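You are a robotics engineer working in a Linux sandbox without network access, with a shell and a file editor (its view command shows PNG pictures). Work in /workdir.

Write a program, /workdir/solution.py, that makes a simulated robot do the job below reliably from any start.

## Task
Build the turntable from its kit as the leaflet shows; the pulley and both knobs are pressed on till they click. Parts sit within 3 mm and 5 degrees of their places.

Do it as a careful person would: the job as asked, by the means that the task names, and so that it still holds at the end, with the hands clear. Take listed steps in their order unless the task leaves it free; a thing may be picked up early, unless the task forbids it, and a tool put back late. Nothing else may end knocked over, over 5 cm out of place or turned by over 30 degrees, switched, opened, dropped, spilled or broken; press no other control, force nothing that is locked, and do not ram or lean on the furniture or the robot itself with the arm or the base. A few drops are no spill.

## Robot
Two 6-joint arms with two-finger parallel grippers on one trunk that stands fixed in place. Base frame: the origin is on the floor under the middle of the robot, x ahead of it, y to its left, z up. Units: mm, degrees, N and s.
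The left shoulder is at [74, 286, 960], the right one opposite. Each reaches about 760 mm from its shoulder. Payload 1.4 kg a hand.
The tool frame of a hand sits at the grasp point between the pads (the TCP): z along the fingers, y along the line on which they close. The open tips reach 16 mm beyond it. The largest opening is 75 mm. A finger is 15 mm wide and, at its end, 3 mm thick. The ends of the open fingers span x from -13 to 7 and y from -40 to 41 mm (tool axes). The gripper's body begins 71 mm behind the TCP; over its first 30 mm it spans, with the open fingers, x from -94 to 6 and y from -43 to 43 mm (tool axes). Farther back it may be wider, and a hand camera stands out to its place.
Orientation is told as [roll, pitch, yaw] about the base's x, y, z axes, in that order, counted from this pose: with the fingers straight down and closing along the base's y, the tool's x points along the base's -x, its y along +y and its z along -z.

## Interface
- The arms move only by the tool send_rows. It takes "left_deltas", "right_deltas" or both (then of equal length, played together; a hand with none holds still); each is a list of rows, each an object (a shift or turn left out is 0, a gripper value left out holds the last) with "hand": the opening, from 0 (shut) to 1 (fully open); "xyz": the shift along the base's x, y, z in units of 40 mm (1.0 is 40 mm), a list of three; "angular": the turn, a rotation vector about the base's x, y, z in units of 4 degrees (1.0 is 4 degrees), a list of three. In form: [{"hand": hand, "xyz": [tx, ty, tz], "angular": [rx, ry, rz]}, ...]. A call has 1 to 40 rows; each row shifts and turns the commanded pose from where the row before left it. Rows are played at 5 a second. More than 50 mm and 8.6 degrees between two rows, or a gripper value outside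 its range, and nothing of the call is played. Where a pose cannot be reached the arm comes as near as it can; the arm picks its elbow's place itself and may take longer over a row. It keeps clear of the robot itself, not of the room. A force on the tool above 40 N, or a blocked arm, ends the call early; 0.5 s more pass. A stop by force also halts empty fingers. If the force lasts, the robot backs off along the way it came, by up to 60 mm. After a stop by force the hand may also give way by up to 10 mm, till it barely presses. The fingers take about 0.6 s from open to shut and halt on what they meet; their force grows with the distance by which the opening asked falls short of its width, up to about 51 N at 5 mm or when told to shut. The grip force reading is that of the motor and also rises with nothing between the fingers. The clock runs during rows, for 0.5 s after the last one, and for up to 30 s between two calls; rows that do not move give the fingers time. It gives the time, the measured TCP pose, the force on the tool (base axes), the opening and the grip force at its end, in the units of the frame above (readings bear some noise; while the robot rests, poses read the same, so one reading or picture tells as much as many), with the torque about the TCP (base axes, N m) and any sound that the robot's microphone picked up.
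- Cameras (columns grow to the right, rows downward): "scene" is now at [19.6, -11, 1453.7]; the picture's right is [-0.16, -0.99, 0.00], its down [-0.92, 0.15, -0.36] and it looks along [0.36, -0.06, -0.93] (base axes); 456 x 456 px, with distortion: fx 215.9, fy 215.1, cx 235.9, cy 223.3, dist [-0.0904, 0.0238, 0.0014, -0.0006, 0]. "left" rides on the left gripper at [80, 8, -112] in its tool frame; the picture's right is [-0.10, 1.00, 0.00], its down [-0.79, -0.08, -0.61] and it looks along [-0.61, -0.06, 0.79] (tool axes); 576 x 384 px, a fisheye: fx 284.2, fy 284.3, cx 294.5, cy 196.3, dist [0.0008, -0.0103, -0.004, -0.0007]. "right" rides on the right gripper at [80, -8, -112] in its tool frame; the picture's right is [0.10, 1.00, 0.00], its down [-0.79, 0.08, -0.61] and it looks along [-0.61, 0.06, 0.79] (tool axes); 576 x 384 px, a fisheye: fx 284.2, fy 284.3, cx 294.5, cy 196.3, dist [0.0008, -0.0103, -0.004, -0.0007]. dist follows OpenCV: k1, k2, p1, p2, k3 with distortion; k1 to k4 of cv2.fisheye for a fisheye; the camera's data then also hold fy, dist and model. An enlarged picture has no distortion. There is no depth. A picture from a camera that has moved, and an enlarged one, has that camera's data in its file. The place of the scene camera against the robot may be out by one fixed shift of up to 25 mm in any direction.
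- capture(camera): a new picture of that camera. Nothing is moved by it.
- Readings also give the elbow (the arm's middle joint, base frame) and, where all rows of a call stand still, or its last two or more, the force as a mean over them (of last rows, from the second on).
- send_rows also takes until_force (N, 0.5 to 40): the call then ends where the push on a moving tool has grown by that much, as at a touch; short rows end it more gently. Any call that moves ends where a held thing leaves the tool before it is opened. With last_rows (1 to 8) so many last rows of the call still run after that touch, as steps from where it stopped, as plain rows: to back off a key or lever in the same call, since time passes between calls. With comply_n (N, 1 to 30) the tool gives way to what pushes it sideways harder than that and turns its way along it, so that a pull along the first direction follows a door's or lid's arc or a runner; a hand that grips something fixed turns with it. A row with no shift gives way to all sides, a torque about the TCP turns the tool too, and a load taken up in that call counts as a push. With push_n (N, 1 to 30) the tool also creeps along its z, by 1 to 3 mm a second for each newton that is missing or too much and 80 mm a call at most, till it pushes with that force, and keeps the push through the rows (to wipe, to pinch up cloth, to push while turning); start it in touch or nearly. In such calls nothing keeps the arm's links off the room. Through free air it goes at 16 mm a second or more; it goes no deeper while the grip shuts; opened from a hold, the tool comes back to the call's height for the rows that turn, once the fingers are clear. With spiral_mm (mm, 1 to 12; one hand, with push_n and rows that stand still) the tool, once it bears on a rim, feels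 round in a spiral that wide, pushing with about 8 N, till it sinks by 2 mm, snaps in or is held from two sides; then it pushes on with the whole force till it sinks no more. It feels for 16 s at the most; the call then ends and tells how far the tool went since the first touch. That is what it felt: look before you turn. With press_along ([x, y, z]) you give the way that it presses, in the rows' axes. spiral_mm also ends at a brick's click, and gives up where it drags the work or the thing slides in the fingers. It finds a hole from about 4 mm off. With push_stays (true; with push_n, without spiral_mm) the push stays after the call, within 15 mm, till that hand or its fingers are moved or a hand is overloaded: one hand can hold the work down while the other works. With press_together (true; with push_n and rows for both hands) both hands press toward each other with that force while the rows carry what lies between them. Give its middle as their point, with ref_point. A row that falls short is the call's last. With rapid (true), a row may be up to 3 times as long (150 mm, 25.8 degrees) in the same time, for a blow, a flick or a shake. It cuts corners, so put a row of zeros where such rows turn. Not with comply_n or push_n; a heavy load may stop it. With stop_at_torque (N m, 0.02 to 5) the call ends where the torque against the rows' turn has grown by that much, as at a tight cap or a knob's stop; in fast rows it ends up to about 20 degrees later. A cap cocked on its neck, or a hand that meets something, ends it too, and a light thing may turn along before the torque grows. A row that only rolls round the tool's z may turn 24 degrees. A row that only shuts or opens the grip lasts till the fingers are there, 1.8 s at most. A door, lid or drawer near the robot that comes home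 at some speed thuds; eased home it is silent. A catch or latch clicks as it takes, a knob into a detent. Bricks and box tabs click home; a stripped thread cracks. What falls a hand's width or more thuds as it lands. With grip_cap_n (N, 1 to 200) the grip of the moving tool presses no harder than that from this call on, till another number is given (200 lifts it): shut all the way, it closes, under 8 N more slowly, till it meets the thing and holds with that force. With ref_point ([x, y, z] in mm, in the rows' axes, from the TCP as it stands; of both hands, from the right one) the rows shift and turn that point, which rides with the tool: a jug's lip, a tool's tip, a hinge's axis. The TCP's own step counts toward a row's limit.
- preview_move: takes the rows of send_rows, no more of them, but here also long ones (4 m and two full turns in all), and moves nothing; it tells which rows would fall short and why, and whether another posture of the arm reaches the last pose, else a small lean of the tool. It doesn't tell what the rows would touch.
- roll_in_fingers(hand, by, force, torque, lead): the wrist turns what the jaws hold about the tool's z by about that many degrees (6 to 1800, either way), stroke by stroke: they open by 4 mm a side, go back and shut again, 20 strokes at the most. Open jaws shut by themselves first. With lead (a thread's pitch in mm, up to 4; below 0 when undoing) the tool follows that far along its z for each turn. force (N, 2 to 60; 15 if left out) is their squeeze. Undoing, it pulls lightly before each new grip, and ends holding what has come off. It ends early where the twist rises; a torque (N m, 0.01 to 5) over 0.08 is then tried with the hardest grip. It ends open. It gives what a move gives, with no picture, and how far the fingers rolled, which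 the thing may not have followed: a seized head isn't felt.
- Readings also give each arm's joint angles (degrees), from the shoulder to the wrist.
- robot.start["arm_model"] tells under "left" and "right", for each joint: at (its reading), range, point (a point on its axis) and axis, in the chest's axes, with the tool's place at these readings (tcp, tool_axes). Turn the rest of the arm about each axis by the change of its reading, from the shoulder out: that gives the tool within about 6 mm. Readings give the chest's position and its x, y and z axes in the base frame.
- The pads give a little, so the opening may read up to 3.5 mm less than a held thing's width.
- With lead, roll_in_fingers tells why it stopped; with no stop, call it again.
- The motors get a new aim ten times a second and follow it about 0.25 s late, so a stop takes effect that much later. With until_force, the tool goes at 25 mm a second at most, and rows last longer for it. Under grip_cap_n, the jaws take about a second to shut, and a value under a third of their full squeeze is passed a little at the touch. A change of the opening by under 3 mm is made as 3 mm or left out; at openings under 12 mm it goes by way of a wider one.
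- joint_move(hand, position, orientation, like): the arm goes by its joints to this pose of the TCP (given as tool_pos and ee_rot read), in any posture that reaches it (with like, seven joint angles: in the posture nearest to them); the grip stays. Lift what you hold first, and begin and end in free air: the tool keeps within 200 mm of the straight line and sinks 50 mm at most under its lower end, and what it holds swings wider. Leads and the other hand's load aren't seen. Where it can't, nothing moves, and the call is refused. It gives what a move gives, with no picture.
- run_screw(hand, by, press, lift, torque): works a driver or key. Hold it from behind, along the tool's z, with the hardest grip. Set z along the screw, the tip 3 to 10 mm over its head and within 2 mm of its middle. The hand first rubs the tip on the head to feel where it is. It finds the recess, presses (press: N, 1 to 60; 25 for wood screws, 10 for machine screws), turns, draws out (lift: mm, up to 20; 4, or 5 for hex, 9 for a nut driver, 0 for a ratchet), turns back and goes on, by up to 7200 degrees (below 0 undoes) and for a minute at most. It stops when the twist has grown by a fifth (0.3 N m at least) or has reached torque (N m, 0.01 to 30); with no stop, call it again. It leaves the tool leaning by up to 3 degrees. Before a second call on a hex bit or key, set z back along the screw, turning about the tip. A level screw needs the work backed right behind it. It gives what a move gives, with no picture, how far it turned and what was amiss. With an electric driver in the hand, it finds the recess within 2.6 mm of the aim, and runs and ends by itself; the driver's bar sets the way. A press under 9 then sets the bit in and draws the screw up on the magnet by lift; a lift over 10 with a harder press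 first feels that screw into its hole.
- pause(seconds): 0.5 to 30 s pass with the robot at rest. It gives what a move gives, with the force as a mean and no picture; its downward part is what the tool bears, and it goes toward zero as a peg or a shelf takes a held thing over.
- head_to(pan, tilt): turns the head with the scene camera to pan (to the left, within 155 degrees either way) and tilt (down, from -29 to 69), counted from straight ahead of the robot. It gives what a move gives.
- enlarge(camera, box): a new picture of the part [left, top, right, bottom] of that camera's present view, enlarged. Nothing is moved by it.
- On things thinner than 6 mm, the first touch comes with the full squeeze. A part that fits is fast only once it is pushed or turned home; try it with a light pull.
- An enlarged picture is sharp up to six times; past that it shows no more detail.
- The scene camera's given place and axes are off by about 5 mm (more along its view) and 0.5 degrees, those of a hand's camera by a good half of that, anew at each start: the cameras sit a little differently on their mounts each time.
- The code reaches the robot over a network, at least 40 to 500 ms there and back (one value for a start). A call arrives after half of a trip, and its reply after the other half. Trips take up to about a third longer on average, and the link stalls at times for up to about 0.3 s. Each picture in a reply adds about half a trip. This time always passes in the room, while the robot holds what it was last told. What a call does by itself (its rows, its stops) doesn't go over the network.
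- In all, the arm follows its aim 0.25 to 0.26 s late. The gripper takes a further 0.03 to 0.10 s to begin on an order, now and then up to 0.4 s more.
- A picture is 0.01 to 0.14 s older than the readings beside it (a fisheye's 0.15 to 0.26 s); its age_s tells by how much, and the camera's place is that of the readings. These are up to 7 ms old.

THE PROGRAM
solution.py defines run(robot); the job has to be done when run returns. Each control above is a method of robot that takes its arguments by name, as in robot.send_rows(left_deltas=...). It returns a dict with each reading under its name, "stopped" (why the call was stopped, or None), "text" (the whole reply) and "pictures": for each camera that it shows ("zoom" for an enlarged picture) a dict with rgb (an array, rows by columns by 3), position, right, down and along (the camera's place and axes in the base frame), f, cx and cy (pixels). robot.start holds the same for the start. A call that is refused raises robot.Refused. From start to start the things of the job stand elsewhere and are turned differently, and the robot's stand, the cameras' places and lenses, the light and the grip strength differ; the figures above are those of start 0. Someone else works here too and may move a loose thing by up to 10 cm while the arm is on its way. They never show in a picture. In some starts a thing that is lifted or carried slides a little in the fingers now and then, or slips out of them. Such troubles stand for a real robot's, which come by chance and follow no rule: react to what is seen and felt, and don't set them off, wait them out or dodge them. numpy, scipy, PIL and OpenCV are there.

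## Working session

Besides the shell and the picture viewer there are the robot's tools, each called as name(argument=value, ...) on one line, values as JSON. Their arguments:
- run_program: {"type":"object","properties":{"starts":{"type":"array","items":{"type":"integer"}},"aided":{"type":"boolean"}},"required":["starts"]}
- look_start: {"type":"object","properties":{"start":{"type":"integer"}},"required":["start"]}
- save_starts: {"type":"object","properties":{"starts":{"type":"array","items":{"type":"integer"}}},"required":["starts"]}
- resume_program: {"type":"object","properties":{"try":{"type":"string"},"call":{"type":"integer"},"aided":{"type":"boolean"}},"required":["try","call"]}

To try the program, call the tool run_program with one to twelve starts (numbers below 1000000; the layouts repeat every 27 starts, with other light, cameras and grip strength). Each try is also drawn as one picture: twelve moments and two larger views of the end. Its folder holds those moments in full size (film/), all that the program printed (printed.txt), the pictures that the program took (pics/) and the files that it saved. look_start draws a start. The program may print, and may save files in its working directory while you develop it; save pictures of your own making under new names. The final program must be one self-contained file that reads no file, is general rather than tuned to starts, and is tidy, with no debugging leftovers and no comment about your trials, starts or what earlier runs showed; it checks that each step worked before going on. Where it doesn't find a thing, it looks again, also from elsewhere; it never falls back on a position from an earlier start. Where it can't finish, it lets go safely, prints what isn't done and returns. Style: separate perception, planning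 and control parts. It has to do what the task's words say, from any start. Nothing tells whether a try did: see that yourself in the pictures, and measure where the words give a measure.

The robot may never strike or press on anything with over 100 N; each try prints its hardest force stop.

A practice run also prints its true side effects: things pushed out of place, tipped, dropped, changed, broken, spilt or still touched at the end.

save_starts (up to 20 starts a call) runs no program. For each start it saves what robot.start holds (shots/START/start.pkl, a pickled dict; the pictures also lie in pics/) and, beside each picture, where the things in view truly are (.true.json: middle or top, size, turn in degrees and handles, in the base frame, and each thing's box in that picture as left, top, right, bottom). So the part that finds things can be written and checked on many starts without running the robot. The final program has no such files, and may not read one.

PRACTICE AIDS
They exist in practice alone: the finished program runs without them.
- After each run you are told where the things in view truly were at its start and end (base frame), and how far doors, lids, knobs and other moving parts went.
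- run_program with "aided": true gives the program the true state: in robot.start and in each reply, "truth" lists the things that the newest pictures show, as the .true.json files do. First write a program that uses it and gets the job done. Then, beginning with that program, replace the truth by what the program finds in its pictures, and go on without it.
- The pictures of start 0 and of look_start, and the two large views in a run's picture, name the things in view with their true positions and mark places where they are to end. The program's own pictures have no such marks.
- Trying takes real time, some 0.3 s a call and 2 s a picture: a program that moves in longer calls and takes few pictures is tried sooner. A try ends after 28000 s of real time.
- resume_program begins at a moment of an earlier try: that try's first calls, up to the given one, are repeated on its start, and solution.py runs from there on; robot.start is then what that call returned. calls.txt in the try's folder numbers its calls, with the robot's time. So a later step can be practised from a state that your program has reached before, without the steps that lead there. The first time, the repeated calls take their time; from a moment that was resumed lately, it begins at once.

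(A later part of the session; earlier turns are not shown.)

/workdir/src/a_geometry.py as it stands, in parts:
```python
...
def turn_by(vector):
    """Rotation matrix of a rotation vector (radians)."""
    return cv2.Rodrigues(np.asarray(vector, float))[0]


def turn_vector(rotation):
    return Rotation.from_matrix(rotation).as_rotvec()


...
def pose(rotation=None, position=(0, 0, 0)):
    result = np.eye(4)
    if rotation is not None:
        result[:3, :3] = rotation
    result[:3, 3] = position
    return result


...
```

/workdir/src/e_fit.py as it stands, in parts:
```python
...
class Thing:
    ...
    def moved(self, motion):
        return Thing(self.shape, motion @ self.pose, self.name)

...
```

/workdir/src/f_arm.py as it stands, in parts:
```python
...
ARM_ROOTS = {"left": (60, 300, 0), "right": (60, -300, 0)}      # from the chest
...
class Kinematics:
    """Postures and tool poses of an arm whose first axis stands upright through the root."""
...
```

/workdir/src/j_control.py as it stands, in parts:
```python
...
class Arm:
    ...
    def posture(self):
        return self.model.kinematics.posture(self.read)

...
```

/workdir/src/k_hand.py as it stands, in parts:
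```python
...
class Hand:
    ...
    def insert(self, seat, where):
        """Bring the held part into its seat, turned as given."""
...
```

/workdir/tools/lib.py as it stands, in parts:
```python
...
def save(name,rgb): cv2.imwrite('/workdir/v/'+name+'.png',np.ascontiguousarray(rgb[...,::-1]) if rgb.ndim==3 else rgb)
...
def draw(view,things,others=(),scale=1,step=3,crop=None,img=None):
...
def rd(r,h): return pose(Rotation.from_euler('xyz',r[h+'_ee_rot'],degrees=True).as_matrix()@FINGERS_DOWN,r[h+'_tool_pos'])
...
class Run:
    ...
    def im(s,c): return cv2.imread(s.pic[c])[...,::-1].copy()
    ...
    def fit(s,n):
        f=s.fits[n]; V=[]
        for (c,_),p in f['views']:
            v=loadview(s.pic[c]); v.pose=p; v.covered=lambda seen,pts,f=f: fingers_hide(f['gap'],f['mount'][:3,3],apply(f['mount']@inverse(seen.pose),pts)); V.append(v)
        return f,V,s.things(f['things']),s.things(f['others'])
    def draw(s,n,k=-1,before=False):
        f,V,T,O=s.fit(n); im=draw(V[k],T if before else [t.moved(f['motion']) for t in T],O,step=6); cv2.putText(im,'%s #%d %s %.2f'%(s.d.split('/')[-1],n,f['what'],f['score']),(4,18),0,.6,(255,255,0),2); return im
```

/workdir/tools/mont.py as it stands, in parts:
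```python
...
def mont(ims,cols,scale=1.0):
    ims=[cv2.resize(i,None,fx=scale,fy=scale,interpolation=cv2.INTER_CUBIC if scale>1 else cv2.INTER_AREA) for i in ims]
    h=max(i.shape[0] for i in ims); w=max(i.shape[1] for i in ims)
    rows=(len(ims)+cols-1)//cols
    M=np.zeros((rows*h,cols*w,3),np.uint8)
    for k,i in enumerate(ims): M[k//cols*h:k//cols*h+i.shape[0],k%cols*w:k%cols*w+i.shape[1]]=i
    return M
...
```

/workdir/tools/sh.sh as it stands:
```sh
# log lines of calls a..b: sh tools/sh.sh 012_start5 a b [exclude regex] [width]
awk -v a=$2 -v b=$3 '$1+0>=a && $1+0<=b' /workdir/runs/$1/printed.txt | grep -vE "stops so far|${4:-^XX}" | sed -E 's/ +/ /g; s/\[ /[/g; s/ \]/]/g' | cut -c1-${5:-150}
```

```bash
cd /workdir && sh tools/sh.sh 012_start12 270 420 "loc |track|first touch" 170 | head -90
```

```text
 272 304 !! None {'heard': 'snap'}
 272 304 press True F [-0.6 -1.1 13.1] over [0.3 -0.6 9.3]
 277 309 check knob True #241 0.78/356 [-0. 0.2 0.5] 0.1
 277 309 leg idler right [-8.1 -0. 17.6] ax[45. 0.] lean 13 cost 7.8 b 0 0.1s
 277 309 leg idler right [-8.1 -0. 17.6] ax[45. 0.] lean 13 cost 7.8 b 0 0.1s
 280 316 inspect True #243 0.68,0.82,0.82/274 idler [-190.8 -374. -0.5] t32.3
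 280 316 leg idler right [-8.1 -0. 17.6] ax[45. 0.] lean 14 cost 7.5 b 0 0.1s
 287 322 grip 30.7 53.9 [-9. 0. 16.8] ax[44.8 -0.2]
 290 324 held #251 0.78,0.78/330 [-8.6 0.1 17.4] ax[43.4 -0.1] at [-190. -373.5 21.5] t30.8
 290 324 next [117.8 -9.5 58.] t0.0 lean 43 True 0.0s
 293 332 held #254 0.88,0.88/327 [-8.5 0.2 17.2] ax[42.9 -0.5] at [119. -9.4 91.3] t0.9
 294 332 seat #256 0.62/35 [117.7 -8.7 58.] [-0.1 0.8]
 297 335 held #258 0.87,0.87/328 [-8.5 0.2 17.2] ax[43.1 -0.4] at [118.8 -8.9 79.1] t0.3
 300 336 held #261 0.87,0.87/328 [-8.5 0.2 17.3] ax[43.1 -0.4] at [117.1 -9. 75.5] t0.6
 300 336 lined [-0.6 -0.3 -3.] [0.2 0.5 0.2] 2
 303 338 held #264 0.82,0.82/325 [-8.5 0.2 17.3] ax[42.9 -0.9] at [117.4 -9. 69.9] t0.7
 303 338 lower to 12.5 at [-0.3 -0.3 11.9] [0.5 -0.5 -0.2] F [-0.4 -0.9 0.5] 
 306 341 held #267 0.85,0.85/328 [-8.5 0.2 17.2] ax[43.2 -0.4] at [118. -8.6 69.6] t1.8
 306 341 lower to -3.0 at [0.3 0.1 11.6] [1.8 -0.2 0.5] F [-2.5 -3.4 7.2] 
 309 343 held #270 0.85,0.85/328 [-8.5 0.2 17.2] ax[43.2 -0.4] at [117.9 -8.7 69.9] t2.2
 309 343 lower to -4.4 at [0.2 0. 11.9] [2.1 -0.4 0.5] F [-4. -5.8 9.7] 
 310 360 SPIRAL
 312 360 held #273 0.84,0.84/331 [-8.5 0.2 17.2] ax[43.3 -0.4] at [117.7 -8.7 69.3] t5.9
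 315 364 held #276 0.85,0.85/332 [-8.5 0.1 17.1] ax[43.5 -0.2] at [117.6 -8.6 70.3] t2.4
 315 364 lower to -4.7 at [-0.1 0.1 12.3] [2.4 -0.1 1.3] F [-1.9 -10.6 18.1] 
 318 365 held #279 0.86,0.86/331 [-8.5 0.2 17.1] ax[43.5 -0.3] at [117.6 -8.6 70.5] t2.8
 318 365 lower to -3.7 at [-0.1 0.1 12.5] [2.8 -0.5 1.2] F [-1.3 -11.5 20.] 
 321 369 held #282 0.85,0.85/324 [-8.5 0.2 17.2] ax[43.3 -0.7] at [117.1 -8.8 69.9] t0.6
 322 369 seat #284 0.48/41 [117.5 -9.2 58.] [-0.3 0.3]
 325 371 held #286 0.85,0.85/324 [-8.5 0.2 17.3] ax[43.3 -0.5] at [117.1 -8.9 69.5] t1.8
 328 372 held #289 0.85,0.85/321 [-8.5 0.2 17.2] ax[43.3 -0.5] at [117.1 -9.3 69.8] t1.6
 331 374 held #292 0.91,0.91/331 [-8.5 0.1 17.1] ax[43.5 -0.1] at [102.4 -6.3 83.] t4.2
 334 377 held #295 0.88,0.88/331 [-8.5 0.1 17.2] ax[43.3 -0.2] at [117.1 -8.3 83.5] t0.7
 334 377 lined [-0.4 0.9 5.] [0.7 -0.1 0.7] 4
 337 379 held #298 0.88,0.87/332 [-8.5 0.1 17.2] ax[43.5 -0.1] at [116.9 -9. 74.1] t0.4
 337 379 lower to 12.5 at [-0.6 0.2 16.1] [0.4 -0.2 0.3] F [-2. -0.2 0.6] 
 340 381 held #301 0.84,0.84/331 [-8.4 0.2 17.1] ax[43.3 -0.3] at [117.3 -9.4 71.3] t0.6
 340 381 lower to 10.5 at [-0.2 -0.2 13.3] [0.5 -0.3 0.3] F [-1.8 0.6 0.1] 
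 343 383 held #304 0.87,0.87/332 [-8.5 0.1 17.2] ax[43.5 -0.2] at [118.1 -8.9 69.7] t2.3
 343 383 lower to -2.7 at [0.6 0.3 11.7] [2.2 -0.6 0.6] F [-3.8 -4. 5.5] 
 346 385 held #307 0.86,0.86/332 [-8.5 0.1 17.1] ax[43.6 -0.1] at [118.1 -8.8 69.8] t2.9
 346 385 lower to -4.3 at [0.6 0.4 11.8] [2.8 -0.8 0.7] F [-1.7 -6.6 9.3] 
 347 403 SPIRAL
 349 403 held #310 0.87,0.87/333 [-8.4 0.2 17.] ax[43.7 -0.2] at [118. -9.1 70.2] t3.3
 352 406 held #313 0.86,0.86/333 [-8.5 0.2 17.1] ax[43.7 -0.2] at [118. -8.7 69.9] t3.1
 352 406 lower to -3.8 at [0.5 0.5 11.9] [3.1 -0.7 1.] F [-5.7 -9. 15.3] 
 355 408 held #316 0.86,0.86/333 [-8.5 0.2 17.1] ax[43.7 -0.3] at [118.1 -8.6 69.9] t3.1
 355 408 lower to -4.1 at [0.6 0.6 11.9] [3. -0.7 1.] F [-5.1 -11.7 19.2] 
 358 411 held #319 0.85,0.85/332 [-8.5 0.1 17.1] ax[43.6 -0.2] at [117.7 -9. 69.2] t0.3
 359 411 seat #321 0.67/39 [117.9 -9.6 58.] [0.1 -0.1]
 362 413 held #323 0.86,0.86/331 [-8.5 0.2 17.2] ax[43.5 -0.4] at [117.3 -9.2 71.5] t0.2
 362 413 lined [-0.7 0.4 -7.] [-0.2 0.2 -0.1] 1
 365 414 held #326 0.89,0.88/332 [-8.5 0.1 17.2] ax[43.6 -0.1] at [118. -9.3 75.] t0.4
 365 414 lower to 12.5 at [0.1 0.3 17.] [-0.2 0.3 -0.1] F [-1.3 -0.1 0.5] 
 368 416 held #329 0.87,0.87/332 [-8.4 0.1 17.] ax[43.7 -0.] at [118.4 -9.2 71.7] t0.2
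 368 416 lower to 10.5 at [0.5 0.5 13.7] [-0.2 0.1 0.] F [-2.5 -0.3 -1.] 
 371 419 held #332 0.86,0.86/332 [-8.5 0.1 17.1] ax[43.7 0.] at [118.2 -9. 69.3] t1.9
 371 419 lower to -2.3 at [0.3 0.7 11.3] [1.7 -0.8 0.4] F [0.9 -2. 5.9] 
 374 421 held #335 0.86,0.86/332 [-8.4 0.1 17.] ax[43.8 0.] at [118.1 -9.1 69.7] t2.0
 374 421 lower to -3.0 at [0.2 0.5 11.7] [1.8 -0.9 0.5] F [-3.7 -2.9 5.4] 
 377 422 held #338 0.87,0.87/333 [-8.5 0.1 17.1] ax[43.8 -0.] at [118.1 -9.1 69.5] t2.2
 377 422 lower to -4.3 at [0.2 0.6 11.5] [2. -1. 0.5] F [-2. -6.8 9.] 
 378 440 SPIRAL
 380 440 held #341 0.88,0.88/333 [-8.4 0.1 16.9] ax[43.9 -0.] at [118.1 -8.9 69.9] t2.8
 383 443 held #344 0.88,0.88/333 [-8.5 0.1 17.] ax[44. 0.1] at [118. -8.8 69.7] t2.8
 383 443 lower to -4.1 at [0.1 0.8 11.7] [2.7 -0.7 1.1] F [-8.3 -10.1 17.3] 
 386 445 held #347 0.87,0.87/334 [-8.5 0.1 16.9] ax[44.1 -0.] at [118. -8.9 69.9] t3.1
 386 445 lower to -4.3 at [0.1 0.7 11.9] [2.9 -1.1 1.1] F [-7.2 -11.1 18.5] 
 389 448 held #350 0.86,0.86/333 [-8.5 0.1 17.1] ax[44. 0.1] at [118.3 -9. 69.1] t0.6
 390 448 seat #352 0.67/41 [117.9 -9.3 58.] [0.1 0.1]
 393 451 held #354 0.85,0.85/333 [-8.5 0.1 17.] ax[44. -0.1] at [117.9 -9.8 72.1] t0.8
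 393 451 lined [0. -0.5 -6.4] [-0.8 -0.3 -0.4] 1
 396 452 held #357 0.88,0.88/333 [-8.5 0.1 17.1] ax[43.9 0.1] at [118.3 -9.2 73.4] t0.4
 396 452 lower to 12.5 at [0.4 0.2 15.4] [-0.4 -0.1 -0.2] F [-0.6 0.2 0.3] 
 399 455 held #360 0.88,0.88/333 [-8.4 0.1 16.9] ax[44. 0.] at [118.3 -8.9 69.4] t1.3
 399 455 lower to -0.6 at [0.4 0.4 11.4] [1.2 -0.3 0.3] F [-2.5 -2. 5.5] 
 402 457 held #363 0.87,0.87/333 [-8.5 0.1 17.] ax[44. 0.2] at [118.2 -8.9 69.5] t2.0
 402 457 lower to -3.0 at [0.3 0.5 11.5] [2. -0.4 0.6] F [-3.6 -3.5 5.] 
 405 459 held #366 0.86,0.86/334 [-8.4 0.1 16.9] ax[44.1 0.1] at [118.2 -8.8 69.8] t2.0
 405 459 lower to -4.5 at [0.3 0.5 11.8] [2. -0.4 0.6] F [-5.9 -5.1 7.4] 
 406 476 SPIRAL
 408 476 held #369 0.83,0.83/329 [-8.5 0.1 17.1] ax[44.1 0.2] at [117.8 -8.8 68.4] t5.4
 411 479 held #372 0.87,0.87/336 [-8.5 0.1 16.9] ax[44.2 0.1] at [117.7 -8.7 70.2] t3.0
 411 479 lower to -5.6 at [-0.2 0.6 12.2] [2.7 -1.3 1.5] F [-2. -11.4 17.1] 
 414 481 held #375 0.87,0.87/334 [-8.5 0.1 17.] ax[44.3 0.] at [118. -8.5 69.9] t2.9
 414 481 lower to -3.8 at [0. 0.9 11.9] [2.8 -0.8 1.5] F [-1.8 -13.1 19.8] 
 417 484 held #378 0.86,0.86/334 [-8.5 0.1 16.9] ax[44.2 0.1] at [117.3 -8.8 69.7] t0.8
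 417 484 SETBACK the idler doesn't go home
 418 487 next [-165. -415. 0.] t0.0 lean 44 False 5.8s
```

```bash
cd /workdir && cat > /tmp/v.py <<'E'
import sys; sys.path.insert(0,'/workdir/tools')
from lib import *
r=Run('012_start12')
print([c for c in r.pic if 290<c<335])
ims=[r.im(c) for c in (292,307)]+[r.draw(n) for n in (256,264,270,282)]
save('a',mont([cv2.resize(i,(int(i.shape[1]*440/i.shape[0]),440)) for i in ims],3))
for c in range(304,333):
    n,k,rp=r.log[c]
    if n=='send_rows':
        rows=k['right_deltas']; print(c,np.sum([x.get('xyz',[0,0,0]) for x in rows],0)*40,rp['right_tool_pos'],rp['right_wrist_force'],rp['right_joint angles'],rp['stopped'])
E
python3 /tmp/v.py; cat tools/mont.py
```

```text
[292, 293, 294, 296, 297, 299, 300, 302, 303, 305, 306, 308, 309, 311, 312, 314, 315, 317, 318, 320, 321, 322, 324, 325, 327, 328, 330, 331, 333, 334]
import sys,cv2,numpy as np
def mont(ims,cols,scale=1.0):
    ims=[cv2.resize(i,None,fx=scale,fy=scale,interpolation=cv2.INTER_CUBIC if scale>1 else cv2.INTER_AREA) for i in ims]
    h=max(i.shape[0] for i in ims); w=max(i.shape[1] for i in ims)
    rows=(len(ims)+cols-1)//cols
    M=np.zeros((rows*h,cols*w,3),np.uint8)
    for k,i in enumerate(ims): M[k//cols*h:k//cols*h+i.shape[0],k%cols*w:k%cols*w+i.shape[1]]=i
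    return M
if __name__=='__main__':
    out=sys.argv[1]; cols=int(sys.argv[2]); sc=float(sys.argv[3])
    ims=[]
    for f in sys.argv[4:]:
        i=cv2.imread(f); cv2.putText(i,f.split('/')[-1][:-4],(2,12),0,0.4,(0,255,255),1); ims.append(i)
    cv2.imwrite(out,mont(ims,cols,sc))Traceback (most recent call last):
  File "/tmp/v.py", line 5, in <module>
    ims=[r.im(c) for c in (292,307)]+[r.draw(n) for n in (256,264,270,282)]
         ~~~~^^^
  File "/workdir/tools/lib.py", line 51, in im
    def im(s,c): return cv2.imread(s.pic[c])[...,::-1].copy()
                                   ~~~~~^^^
KeyError: 307
```

```bash
cd /workdir && sed -i 's/(292,307)/(292,308)/' /tmp/v.py && python3 /tmp/v.py
```

```text
[292, 293, 294, 296, 297, 299, 300, 302, 303, 305, 306, 308, 309, 311, 312, 314, 315, 317, 318, 320, 321, 322, 324, 325, 327, 328, 330, 331, 333, 334]
304 [ -0.12   0.07 -15.39] [600.1, -60.1, 846.5] [-2.5, -3.4, 7.2] [9.4, 77.9, 0.0, 28.9, 61.9, 44.7, 104.2] None
307 [-0.83  0.65 -3.76] [599.9, -59.8, 846.0] [-4.0, -5.8, 9.7] [9.4, 78.0, 0.0, 29.2, 61.5, 44.3, 104.0] None
310 [0. 0. 0.] [596.6, -60.3, 844.5] [3.1, -3.7, 8.3] [9.4, 68.4, 0.0, 50.1, 44.2, 44.1, 106.5] None
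313 [  1.65   0.97 -15.29] [597.8, -58.3, 842.8] [-1.9, -10.6, 18.1] [9.5, 81.0, 0.0, 23.6, 65.3, 44.0, 103.0] None
316 [-0.71  1.62 -2.38] [597.5, -57.8, 842.6] [-1.3, -11.5, 20.0] [9.5, 79.8, 0.0, 26.4, 63.4, 43.7, 103.1] None
319 [ 0.17 -0.15 31.3 ] [597.4, -58.9, 847.4] [3.4, -2.5, 3.3] [9.7, 82.7, 0.0, 18.2, 69.7, 45.5, 103.2] None
323 [ 0.1  -0.2   8.61] [598.4, -58.7, 848.9] [6.4, 0.6, -0.7] [10.1, 79.6, 0.0, 23.0, 67.5, 47.8, 104.9] None
326 [ 0.17 -0.86  8.86] [598.8, -61.0, 849.9] [6.5, 2.3, -3.5] [9.8, 77.9, 0.0, 26.4, 65.3, 47.7, 104.7] None
329 [ 0.47 -0.48  8.59] [586.7, -60.8, 862.9] [2.3, -0.2, -0.4] [9.6, 76.1, 0.0, 28.3, 68.3, 44.5, 103.8] None
332 [13.56 -2.61 -4.77] [600.0, -63.1, 862.5] [-1.2, -0.5, 0.2] [9.3, 76.2, 0.0, 28.2, 64.2, 45.5, 103.9] None
```

View /workdir/v/a.png

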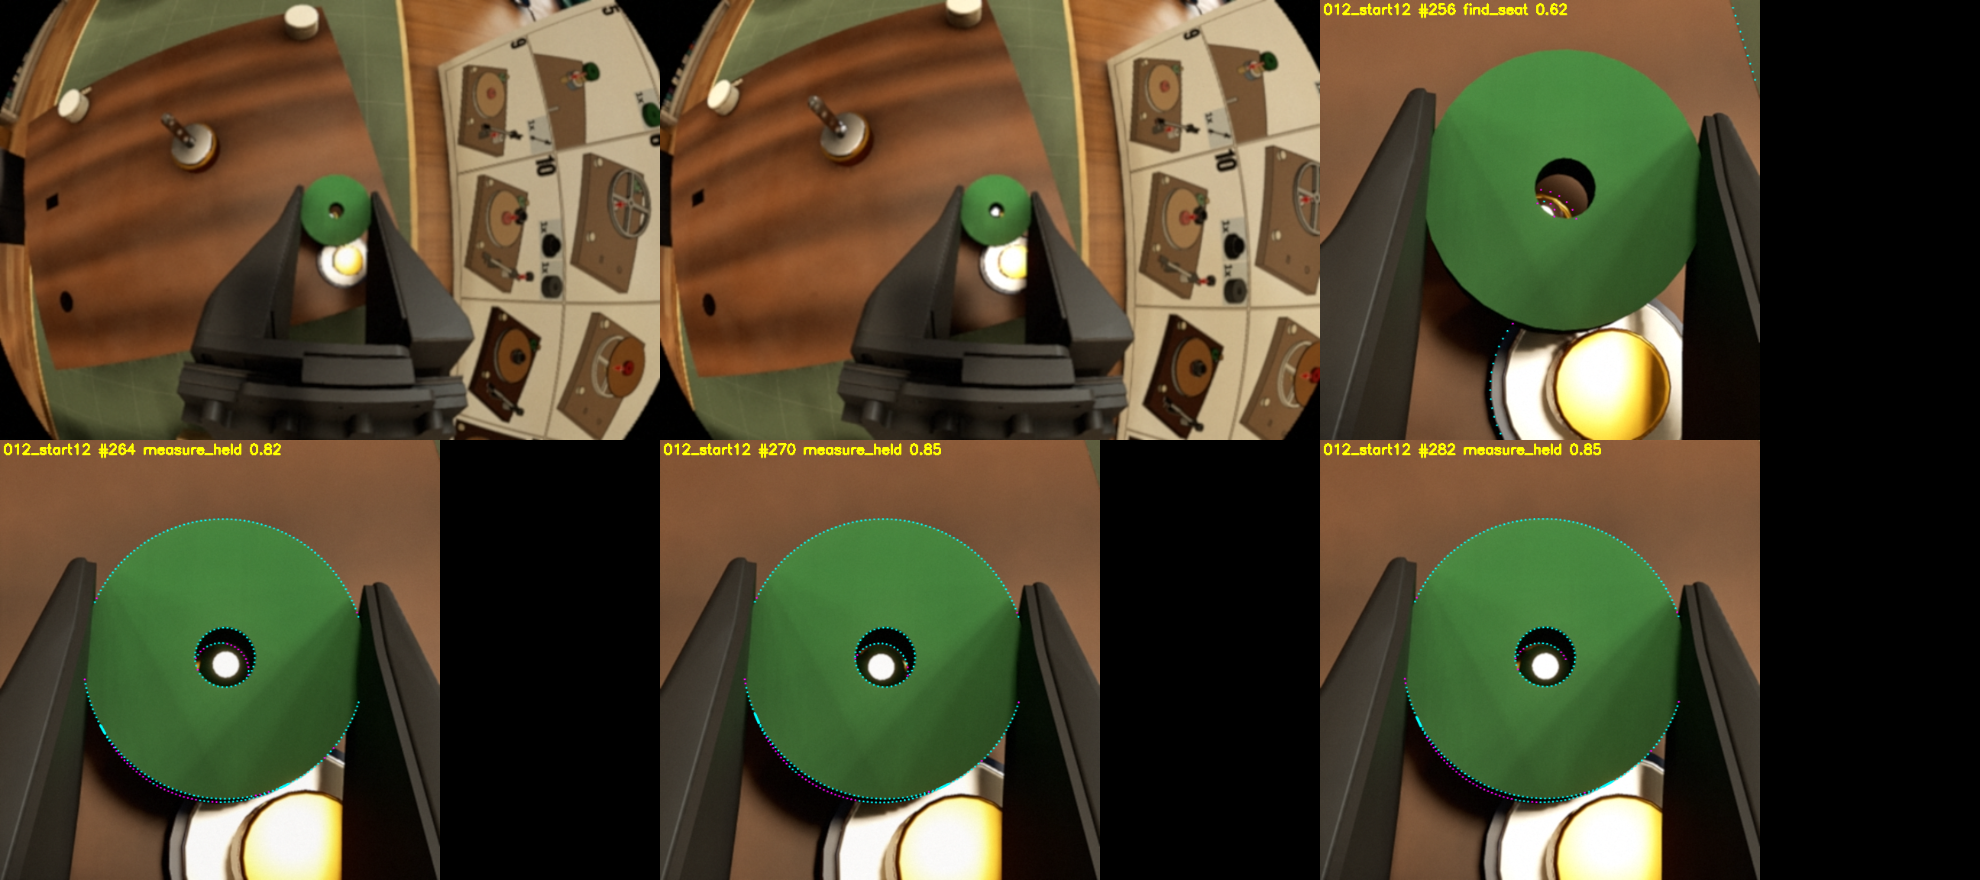

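```bash
cd /workdir && cat > /tmp/v.py <<'E'
import sys; sys.path.insert(0,'/workdir/tools')
from lib import *
r=Run('012_start12')
K=Kinematics(np.add(r.log[0][2]['chest position'],ARM_ROOTS['right']))
cmd=rd(r.log[290][2] if 'right_tool_pos' in r.log[290][2] else r.log[288][2],'right')
for c in range(291,396):
    n,k,rp=r.log[c]
    if n=='send_rows':
        rows=k['right_deltas']
        for x in rows:
            cmd=pose(turn_by(np.radians(4*np.array(x.get('angular',[0,0,0]))))@cmd[:3,:3],cmd[:3,3]+40*np.array(x.get('xyz',[0,0,0])))
        R=rd(rp,'right')
        if 'spiral_mm' in k: cmd=R
        print(c,len(rows),'%.1f'%rp['clock'],(R-cmd)[:3,3].round(1),np.degrees(turn_vector(R[:3,:3]@cmd[:3,:3].T)).round(1),rp['right_wrist_force'],K.posture(R)[1:4].round(0),K.posture(cmd)[1:4].round(0))
print(r.log[319][2]['text'][:1500]); print(r.log[310][2]['text'][:900])
E
python3 /tmp/v.py
```

```text
291 34 332.4 [-1.5 -0.2  2.6] [-0.2 -0.4  0.4] [-1.6, 0.7, -0.2] [78. 24. 67.] [79. 22. 68.]
295 5 334.7 [ 0.  -0.2  3.1] [ 0.4 -0.2  0.4] [-0.7, -1.3, 0.4] [80. 22. 67.] [79. 25. 66.]
298 2 336.1 [-0.7 -0.6 -0. ] [0.3 0.3 0.4] [0.7, 1.0, 0.0] [79. 24. 66.] [77. 27. 64.]
301 5 338.3 [-1.3 -0.7  0.8] [0.5 0.1 0.1] [-0.4, -0.9, 0.5] [76. 31. 61.] [77. 30. 62.]
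304 10 341.3 [-1.1 -0.1 13.5] [ 2.  -0.5  0.8] [-2.5, -3.4, 7.2] [78. 29. 62.] [79. 29. 61.]
307 4 343.2 [-0.4 -0.5 16.8] [ 2.3 -0.4  0.8] [-4.0, -5.8, 9.7] [78. 30. 61.] [78. 32. 59.]
310 2 360.5 [0. 0. 0.] [0. 0. 0.] [3.1, -3.7, 8.3] [68. 50. 44.] [68. 50. 44.]
313 10 363.6 [-0.4  1.  13.6] [ 2.4 -0.1  1.3] [-1.9, -10.6, 18.1] [81. 24. 65.] [78. 31. 60.]
316 3 365.3 [-0.  -0.1 15.8] [ 2.8 -0.4  1.3] [-1.3, -11.5, 20.0] [80. 26. 63.] [78. 32. 59.]
319 11 368.6 [ -0.3  -1.  -10.7] [-1.9  0.8 -0.2] [3.4, -2.5, 3.3] [83. 18. 70.] [80. 23. 67.]
323 4 370.6 [  0.6  -0.6 -17.8] [-3.5  1.1 -0.4] [6.4, 0.6, -0.7] [80. 22. 68.] [76. 29. 64.]
326 4 372.5 [  0.8  -2.1 -25.7] [-5.   1.2 -0.7] [6.5, 2.3, -3.5] [78. 27. 65.] [74. 31. 63.]
329 4 374.4 [-11.7  -1.4 -21.3] [-4.   4.3  0.3] [2.3, -0.2, -0.4] [76. 29. 68.] [74. 30. 63.]
332 6 376.6 [-12.   -1.1 -16.9] [-3.5  4.3  0.5] [-1.2, -0.5, 0.2] [76. 29. 64.] [74. 33. 57.]
335 7 379.1 [-12.2  -1.1 -16.4] [-3.3  4.2  0.5] [-2.0, -0.2, 0.6] [75. 32. 61.] [73. 35. 55.]
338 3 380.8 [-12.1  -1.3 -16.6] [-3.4  4.2  0.5] [-1.8, 0.6, 0.1] [76. 32. 60.] [74. 35. 54.]
341 8 383.4 [-12.6   0.6  -7.4] [-1.6  3.7  1. ] [-3.8, -4.0, 5.5] [76. 34. 58.] [75. 36. 53.]
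344 4 385.4 [-11.5  -1.   -3.8] [-1.   3.5  1. ] [-1.7, -6.6, 9.3] [76. 34. 58.] [75. 37. 52.]
347 2 402.6 [0. 0. 0.] [0. 0. 0.] [-3.4, -4.8, 7.3] [76. 34. 58.] [76. 34. 58.]
350 10 405.7 [-0.4  0.3 13. ] [ 2.8 -0.6  0.9] [-5.7, -9.0, 15.3] [77. 32. 59.] [77. 33. 58.]
353 3 407.5 [ 0.5  0.1 15.3] [ 3.1 -0.7  0.9] [-5.1, -11.7, 19.2] [77. 32. 59.] [77. 34. 58.]
356 12 411.0 [  1.   -0.6 -11.5] [-2.4  0.6 -0.6] [-1.8, -0.3, 1.5] [77. 29. 62.] [76. 30. 62.]
360 4 413.1 [  0.7  -0.5 -17. ] [-2.6  0.9 -0.8] [0.6, -0.1, -1.0] [76. 31. 62.] [75. 31. 62.]
363 2 414.4 [  1.3  -1.2 -13.3] [-2.7  0.9 -1. ] [-1.3, -0.1, 0.5] [76. 30. 62.] [75. 31. 62.]
366 3 416.1 [  1.6  -1.4 -14.1] [-2.8  0.8 -0.9] [-2.5, -0.3, -1.0] [76. 32. 61.] [74. 33. 60.]
369 9 419.2 [-0.   1.8 -4.7] [-1.1  0.3 -0.1] [0.9, -2.0, 5.9] [75. 34. 58.] [75. 35. 57.]
372 3 420.9 [ 0.3 -0.1 -3.3] [-0.7 -0.  -0.3] [-3.7, -2.9, 5.4] [75. 35. 57.] [75. 35. 58.]
375 3 422.5 [ 0.5 -0.2 -1.6] [-0.7 -0.  -0.2] [-2.0, -6.8, 9.0] [75. 35. 57.] [75. 35. 57.]
378 2 439.8 [0. 0. 0.] [0. 0. 0.] [-2.1, -6.0, 10.1] [77. 32. 59.] [77. 32. 59.]
381 10 442.9 [-0.3  0.8 13.3] [ 2.5 -0.6  1.2] [-8.3, -10.1, 17.3] [77. 32. 59.] [77. 34. 57.]
384 3 444.8 [-0.1  0.1 15.6] [ 3. -1.  1.] [-7.2, -11.1, 18.5] [77. 34. 58.] [77. 34. 57.]
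387 12 448.2 [  1.8  -0.2 -11.1] [-2.1  1.  -0.7] [-0.5, -2.2, 3.1] [78. 28. 62.] [76. 32. 60.]
391 5 450.7 [  1.8  -1.4 -17. ] [-2.7  0.8 -1.2] [1.6, 0.6, -0.8] [74. 34. 59.] [73. 34. 60.]
394 2 452.1 [  2.4  -2.3 -14.2] [-3.3  0.6 -1.5] [-0.6, 0.2, 0.3] [75. 33. 60.] [75. 32. 61.]
clock: 368.6
left_tool_pos: [184.8, 541.6, 994.6]
left_ee_rot: [0.0, -0.1, 0.1]
left_wrist_force: [0.3, 0.5, 0.5]
left_wrist_torque: [-0.01, 0.03, -0.01]
left_finger_gap: 74.9
left_gripper_force: 0.1
left_joint angles: [-55.1, 4.9, 0.0, 96.2, 78.9, 89.9, -55.1]
left_elbow: [84.2, 335.0, 1223.0]
right_tool_pos: [597.4, -58.9, 847.4]
right_ee_rot: [0.0, 45.3, -89.7]
right_wrist_force: [3.4, -2.5, 3.3]
right_wrist_torque: [-0.06, -0.13, 0.04]
right_finger_gap: 30.7
right_gripper_force: 53.8
right_joint angles: [9.7, 82.7, 0.0, 18.2, 69.7, 45.5, 103.2]
right_elbow: [338.1, -252.1, 993.9]
right joints allow a turn about the tool's z of: [0.0, 0.0]
chest position: [0.1, -0.1, 960.2]
chest axes: [[1.0, 0.0, 0.0], [0.0, 1.0, 0.0], [0.0, 0.0, 1.0]]
head pan, tilt: [0.1, 68.7]
clock: 360.5
left_tool_pos: [184.8, 541.6, 994.6]
left_ee_rot: [0.0, -0.1, 0.1]
left_wrist_force: [-0.7, 1.3, 0.2]
left_mean force: [0.57, 0.57, 0.28]
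left_wrist_torque: [0.0, -0.03, 0.0]
left_finger_gap: 74.9
left_gripper_force: 0.0
left_joint angles: [-55.1, 4.9, 0.0, 96.2, 78.9, 89.9, -55.1]
left_elbow: [84.2, 335.0, 1223.0]
right_tool_pos: [596.6, -60.3, 844.5]
right_ee_rot: [7.7, 47.9, -86.3]
right_wrist_force: [3.1, -3.7, 8.3]
right_mean force: [-0.04, -5.19, 8.82]
right_wrist_torque: [-0.19, -0.17, 0.05]
right_finger_gap: 30.7
right_gripper_force: 53.9
right_joint angles: [9.4, 68.4, 0.0, 50.1, 44.2, 44.1, 106.5]
right_elbow: [322.2, -257.0, 1057.1]
right joints allow a turn about the tool's z of: [10.0, -30.0]
the right tool went since the first touch: [-1.6, -0.2, -0.9]
chest position: [-0.0, -0.1, 960.2]
chest axes: [[1.0, 0.0, 0.0001], [0.0, 1.0, 0.0001], [-0.0001, -0.0001, 1.
```

```bash
cd /workdir && sh tools/sh.sh 012_start12 940 1160 "loc |track|first touch|held" 150 | head -90
```

```text
 942 1148 lower to -5.5 at [-0.2 0.3 0.] [0.6 0. 0.1] F [-1.3 0.2 10.1] 
 947 1153 check tone arm True #854 0.71/558 [0.4 0.8 0.4] 0.4
 947 1153 leg weight right [-5.2 -0. 28.8] ax[15. 0.] lean 15 cost 2.1 b 0 0.1s
 947 1153 leg weight right [-5.2 -0. 28.8] ax[15. 0.] lean 15 cost 2.1 b 0 0.2s
 950 1158 inspect True #856 0.74,0.74,0.73/387 weight [-125.8 -364.3 0.] t0.0
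 950 1158 leg weight right [-5.2 -0. 28.8] ax[15. 0.] lean 15 cost 1.9 b 0 0.1s
 960 1166 grip 29.0 54.4 [-5.6 0. 29.3] ax[15.1 -0.1]
 963 1168 next [26.6 39.8 85.] t0.0 lean 15 True 0.0s
 968 1179 seat #874 0.00/0 [26.6 39.8 85.] [0. 0.]
 974 1182 lined [0.5 -0.1 1.7] [-0.2 -0.3 -0.1] 2
 977 1185 lower to 8.5 at [-0.3 -0.1 10.5] [-0. -0. -0.1] F [0.5 0.5 -1.7] 
 980 1187 lower to -3.0 at [-0.5 0.3 0.2] [0.1 -0.1 -0.1] F [-1. -1. 0.9] 
 985 1192 check weight True #888 0.80/550 [0.4 0.5 0.] 0.3
 985 1192 leg ring right [-0. -0. 19.5] ax[0. 0.] lean 1 cost 1.9 b 0 0.1s
 985 1192 leg ring right [-0. -0. 19.5] ax[0. 0.] lean 1 cost 1.9 b 0 0.1s
 988 1199 inspect True #890 0.83,0.83,0.81/240 ring [37.6 -396.7 0.] t0.0
 988 1199 leg ring right [-0. -0. 19.5] ax[0. 0.] lean 0 cost 1.5 b 0 0.1s
 995 1205 grip 24.1 54.0 [-0.6 -0. 18.9] ax[0.5 0.1]
 998 1207 next [-79.3 -102.5 80.5] t0.0 lean 0 True 0.0s
1002 1212 seat #905 0.53/263 [-78.1 -102. 80.5] [1.1 0.5]
1005 1215 lined [-0.1 -0.4 0.8] [-0.2 -0.1 -0.4] 1
1008 1217 lower to 12.3 at [-1.2 -0.6 15.6] [0.1 -0.6 -0.2] F [2. -1.4 7.5] 
1011 1219 lower to 10.3 at [-0.5 -1.9 14.5] [-0.3 -0.2 -0.2] F [1.7 -2.2 8.6] 
1014 1221 lower to -1.5 at [0.6 -3.8 12.6] [-1.7 -2.3 -0.2] F [2.5 -5.1 24.3] 
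1017 1223 lower to -3.4 at [0.7 -4.3 11.9] [-1.2 -1.5 0.2] F [2.1 -6.6 27.] 
1018 1241 SPIRAL
1023 1244 lower to -2.5 at [-0. -5.3 12.1] [-0.2 -0. -0.3] F [3.4 -7.8 29.1] 
1026 1246 lower to -3.9 at [-0.4 -5.8 11.3] [-1.2 -0.4 -0.6] F [2.6 -7.8 29.7] 
1030 1249 seat #933 0.27/227 [-79.3 -102.5 80.5] [0. 0.]
1039 1254 lined [0.1 0.4 -0.6] [-0.4 0.2 -0.1] 3
1042 1257 lower to 12.3 at [-0.7 0. 15.2] [-0.1 0.1 -0.2] F [2.1 0.1 2.8] 
1045 1258 lower to 10.3 at [-0.7 -0.6 14.8] [-0.1 0.1 -0.3] F [2. -1.9 5.7] 
1048 1261 lower to -1.2 at [-1.5 -2.5 13.3] [0.4 0.2 0.1] F [1.3 -7. 23.8] 
1051 1263 lower to -2.7 at [-2.5 -3.3 12.8] [0.1 0.6 0.2] F [3.1 -7.4 28.5] 
1052 1280 SPIRAL
1057 1284 lower to -2.5 at [-4.8 -4.6 12.5] [0.2 0.6 0.7] F [2.4 -6.6 29.2] 
1060 1286 lower to -3.5 at [-6. -5.2 11.6] [-0.1 0.8 0.8] F [1.9 -6.7 32.1] 
1064 1289 seat #967 0.07/175 [-79.3 -102.5 80.5] [0. 0.]
1079 1297 lined [1.7 -0.3 1.2] [0.1 -0.4 -0.1] 5
1082 1300 lower to 12.3 at [-1.2 -1.7 16.1] [0. 0.1 -0.2] F [1. -0.2 4.6] 
1085 1301 lower to 10.3 at [-1.5 -2.4 15.1] [0. 0.2 -0.3] F [0.9 -2.2 8.6] 
1088 1304 lower to -0.9 at [-4.5 -4.1 13.3] [0. 0.5 -0.1] F [2.4 -6.2 22.6] 
1091 1306 lower to -2.7 at [-7.1 -4.7 12.6] [-0.2 1.2 0.3] F [2.1 -6.4 26.4] 
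1092 1323 SPIRAL
1097 1326 lower to -2.5 at [-10.8 -4.4 12.3] [0.5 2.2 0.7] F [0.3 -3.9 27.1] 
1100 1328 lower to -3.7 at [-13.2 -4.1 11.7] [0.2 2.8 0.9] F [2.3 -6.2 30.3] 
1104 1332 seat #1007 0.02/196 [-79.3 -102.5 80.5] [0. 0.]
1116 1338 lined [-0. -0. -0.6] [-0.3 -0.1 0.] 4
1119 1341 lower to 12.3 at [-3. -4. 14.9] [-0.3 0.5 -0.1] F [1. -1. 4.2] 
1122 1344 lower to -1.1 at [-8.4 -5. 12.8] [1.3 2.5 -0.1] F [0.7 -4.8 19.8] 
1125 1345 lower to -3.0 at [-14.4 -2.9 12.] [3.4 5.6 0.3] F [0.9 -5.4 24.7] 
1128 1347 lower to -4.0 at [-18. -1.2 11.9] [1.5 4.1 0.8] F [1.2 -5.1 28.9] 
1129 1364 SPIRAL
1134 1368 lower to -2.3 at [-18.3 -1.9 11.9] [0.9 4. 1.] F [-0.3 -3.2 27.7] 
1137 1370 lower to -4.1 at [-18.6 -2. 11.2] [0.9 4.2 1.] F [-0.1 -3.8 29.3] 
1140 1374 SETBACK the ring doesn't go home
1141 1376 next [-80.8 -250.2 3.4] t15.0 lean 16 False 21.9s
1150 1406 lower to -1.5 at [-1. -1. -0.1] [-0.4 0.1 0.3] F [-0.4 0.1 7.1] 
1155 1411 inspect True #1054 0.80,0.80,0.80,0.73/232 ring [-82.4 -251.5 0.] t0.0
```

```bash
cd /workdir && cat > /tmp/v.py <<'E'
import sys; sys.path.insert(0,'/workdir/tools')
from lib import *
r=Run('012_start12')
ims=[r.draw(854),r.draw(905),r.im(1005),r.im(1008),r.im(1017),r.draw(933)]
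save('a',mont([cv2.resize(i,(int(i.shape[1]*520/i.shape[0]),520)) for i in ims],3))
E
python3 /tmp/v.py; sh tools/sh.sh 012_start12 1160 1400 "loc |track|first touch|held" 150 | head -40
```

```text
1168 1419 survey True 7s [-3.4 18.5 0.] t0.0 -163.0 ring [-82 -251 7] t1 0.67 MISSING []
1168 1419 leg ring right [-0. -0. 19.5] ax[0. 0.] lean 1 cost 1.3 b 0 0.2s
1168 1419 leg ring right [-0. -0. 19.5] ax[0. 0.] lean 1 cost 1.3 b 0 0.1s
1171 1433 inspect True #1059 0.82,0.82,0.79/240 ring [-82.3 -251.4 0.] t0.0
1171 1433 leg ring right [-0. -0. 19.5] ax[0. 0.] lean 0 cost 1.3 b 0 0.1s
1178 1439 grip 23.4 53.7 [1. 0. 18.7] ax[0.2 -0.2]
1181 1441 next [-79.4 -102.1 80.5] t0.0 lean 0 True 0.0s
1185 1446 seat #1074 0.28/313 [-79.4 -102.1 80.5] [0. 0.]
1194 1451 lined [-0.8 -0.6 -0.3] [-0. 0.1 -0.] 3
1197 1453 lower to 12.3 at [0.7 0.3 12.2] [-0. 0.1 -0.] F [0.1 -0.8 -1.1] 
1200 1456 lower to -3.0 at [0.7 0.8 -3.1] [0.1 0. -0.] F [-1.2 -0.6 0.2] 
1209 1466 check ring None #1091 0.06,0.10/231 [0. 0. 0.] 0.0
1210 1472 cpu 296
```

View /workdir/v/a.png

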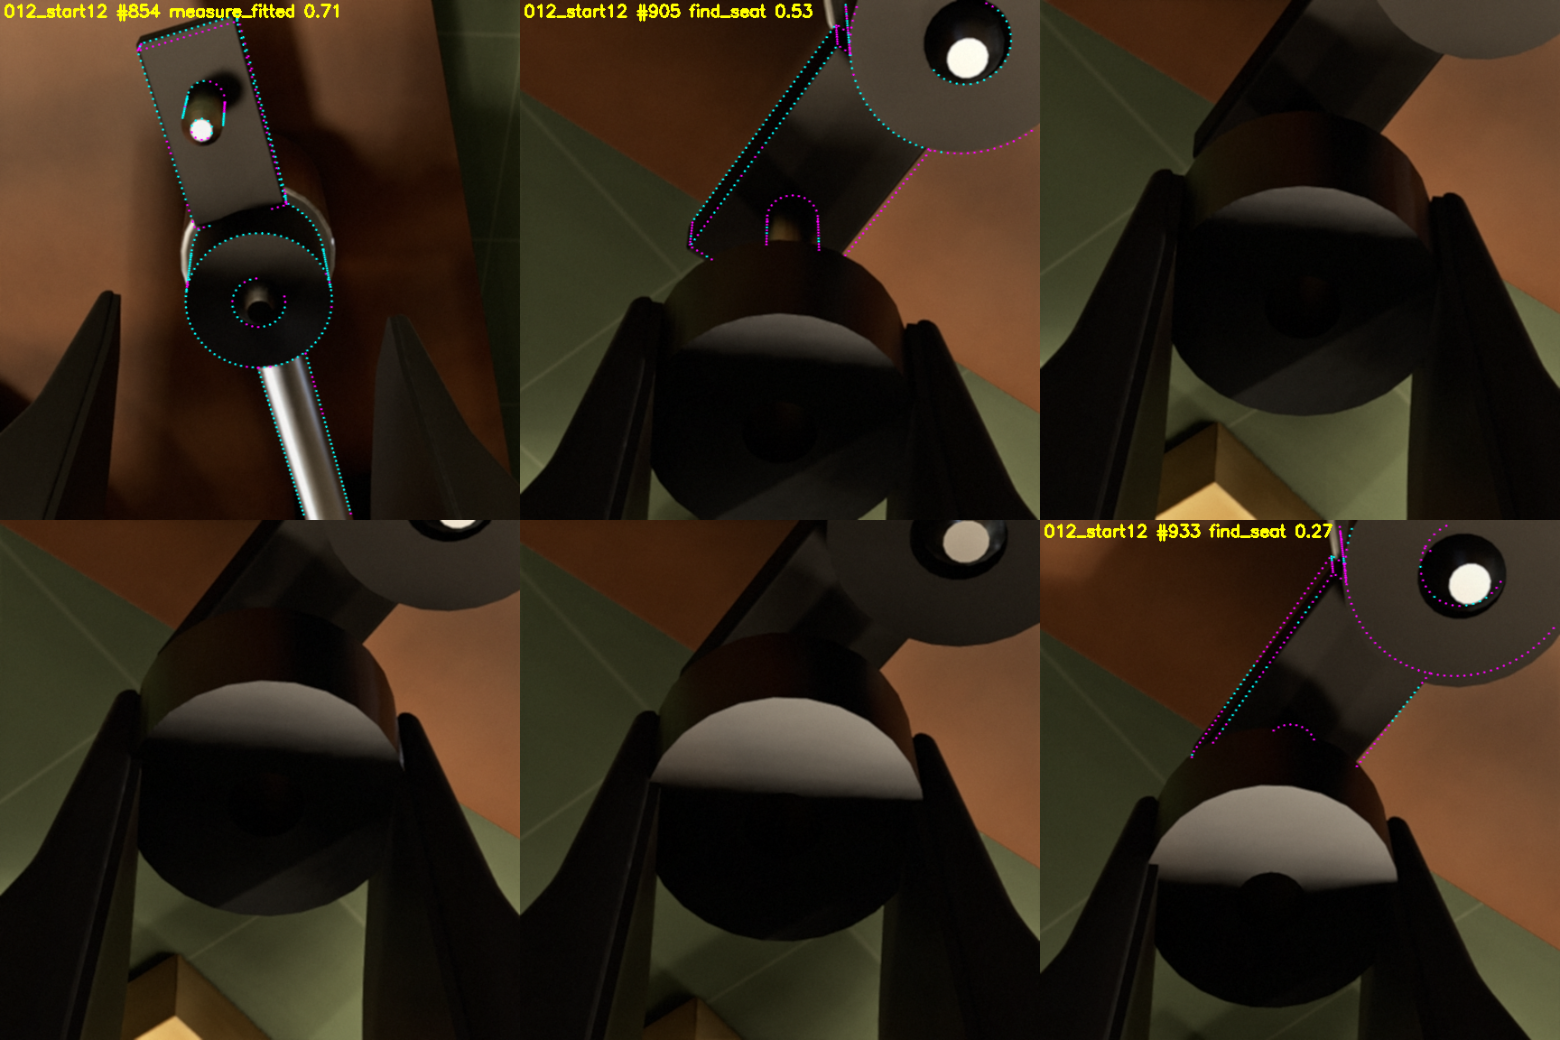

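```bash
cd /workdir && sh tools/sh.sh 012_start12 990 1018 "first touch" 150 | head -40; cat > /tmp/v.py <<'E'
import sys; sys.path.insert(0,'/workdir/tools')
from lib import *
r=Run('012_start12')
g=lambda i:(255*(i/255.)**0.45).astype(np.uint8)
def dr(n,extra=False):
    f,V,T,O=r.fit(n); T=[t.moved(f['motion']) for t in T]
    return draw(V[-1],T+[o for o in O if o.name in('tone arm','plinth')],[],step=8,img=g(V[-1].rgb))
N=[f['n'] for f in r.fits if f['what']=='measure_held' and 902<=f['n']<=918][::2]; print(N)
ims=[dr(n) for n in N[:3]]
save('a',mont([cv2.resize(i,(640,640)) for i in ims],3))
E
python3 /tmp/v.py
```

```text
 990 1201 loc #893 0.83/300 [36.8 -394.4 31.9] d [0.4 1.2 -0.4] 0.2 F [0.2 -0.1 0.1] gap 54.1
 991 1201 track True #894 0.85,0.81/340 [37.5 -396.8 0.] t0.0 free [37.5 -396.8 0.3] t0.5
 993 1203 loc #896 0.81/282 [37.5 -395.5 20.4] d [-0.2 0.3 0.4] 0.1 F [-3.6 1.3 0.9] gap 54.1
 994 1203 track True #897 0.89,0.80/339 [37.2 -396.6 0.6] t0.5 free [37.2 -396.6 0.6] t0.5
 995 1205 grip 24.1 54.0 [-0.6 -0. 18.9] ax[0.5 0.1]
 997 1207 loc #899 0.83/316 [37.8 -396.7 42.6] d [-0.4 -0.5 -0.8] 0.1 F [-0.9 -0.1 -0.8] gap 24.1
 998 1207 held #900 0.90,0.90/226 [-0.4 0.2 18.2] ax[0.5 0.] at [38.1 -397. 24.4] t0.4
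 998 1207 next [-79.3 -102.5 80.5] t0.0 lean 0 True 0.0s
1000 1212 loc #902 0.59/805 [-78.8 -103.1 128.6] d [-0.2 -1.5 -0.] 0.2 F [0.8 0. 0.] gap 24.1
1001 1212 held #903 0.66,0.66/226 [-0.6 0.2 18.6] ax[0.5 0.1] at [-78.5 -103.4 110.] t0.5
1002 1212 seat #905 0.53/263 [-78.1 -102. 80.5] [1.1 0.5]
1004 1215 loc #906 0.60/789 [-78.6 -102.3 120.] d [-0.2 0.4 0.3] 0.1 F [0.6 -0.2 -0.1] gap 24.1
1005 1215 held #907 0.67,0.67/226 [-0.4 0.1 18.5] ax[0.4 0.3] at [-78.2 -102.4 101.6] t0.2
1005 1215 lined [-0.1 -0.4 0.8] [-0.2 -0.1 -0.4] 1
1007 1217 loc #909 0.61/768 [-78.1 -104.4 114.5] d [0.1 -1. 1.1] 0.1 F [2. -1.4 7.5] gap 23.1
1008 1217 held #910 0.04,0.68/226 [2.1 0.2 18.5] ax[0.6 0.1] at [-79.4 -102.6 96.1] t0.6
1008 1217 lower to 12.3 at [-1.2 -0.6 15.6] [0.1 -0.6 -0.2] F [2. -1.4 7.5] 
1010 1219 loc #912 0.61/817 [-77.3 -105.4 113.7] d [0.1 0. -0.1] 0.0 F [1.7 -2.2 8.6] gap 23.1
1011 1219 held #913 0.70,0.70/226 [2. 0.2 18.7] ax[0.6 0.2] at [-78.6 -103.9 95.] t0.4
1011 1219 lower to 10.3 at [-0.5 -1.9 14.5] [-0.3 -0.2 -0.2] F [1.7 -2.2 8.6] 
1013 1221 loc #915 0.61/807 [-76.5 -107.1 111.6] d [1.9 -0.3 3.1] 0.5 F [2.5 -5.1 24.3] gap 23.1
1014 1221 held #916 0.72,0.72/226 [1.6 0.2 18.5] ax[2.8 0.2] at [-77.5 -105.7 93.1] t2.9
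1014 1221 lower to -1.5 at [0.6 -3.8 12.6] [-1.7 -2.3 -0.2] F [2.5 -5.1 24.3] 
1016 1223 loc #918 0.62/795 [-76.1 -107.9 110.5] d [1.7 -0.4 3.] 0.6 F [2.1 -6.6 27.] gap 23.1
1017 1223 held #919 0.74,0.74/225 [1.5 0.1 18.1] ax[4. 0.2] at [-77.5 -106.2 92.4] t1.9
1017 1223 lower to -3.4 at [0.7 -4.3 11.9] [-1.2 -1.5 0.2] F [2.1 -6.6 27.] 
1018 1241 SPIRAL
[903, 907, 910, 913, 916]
```

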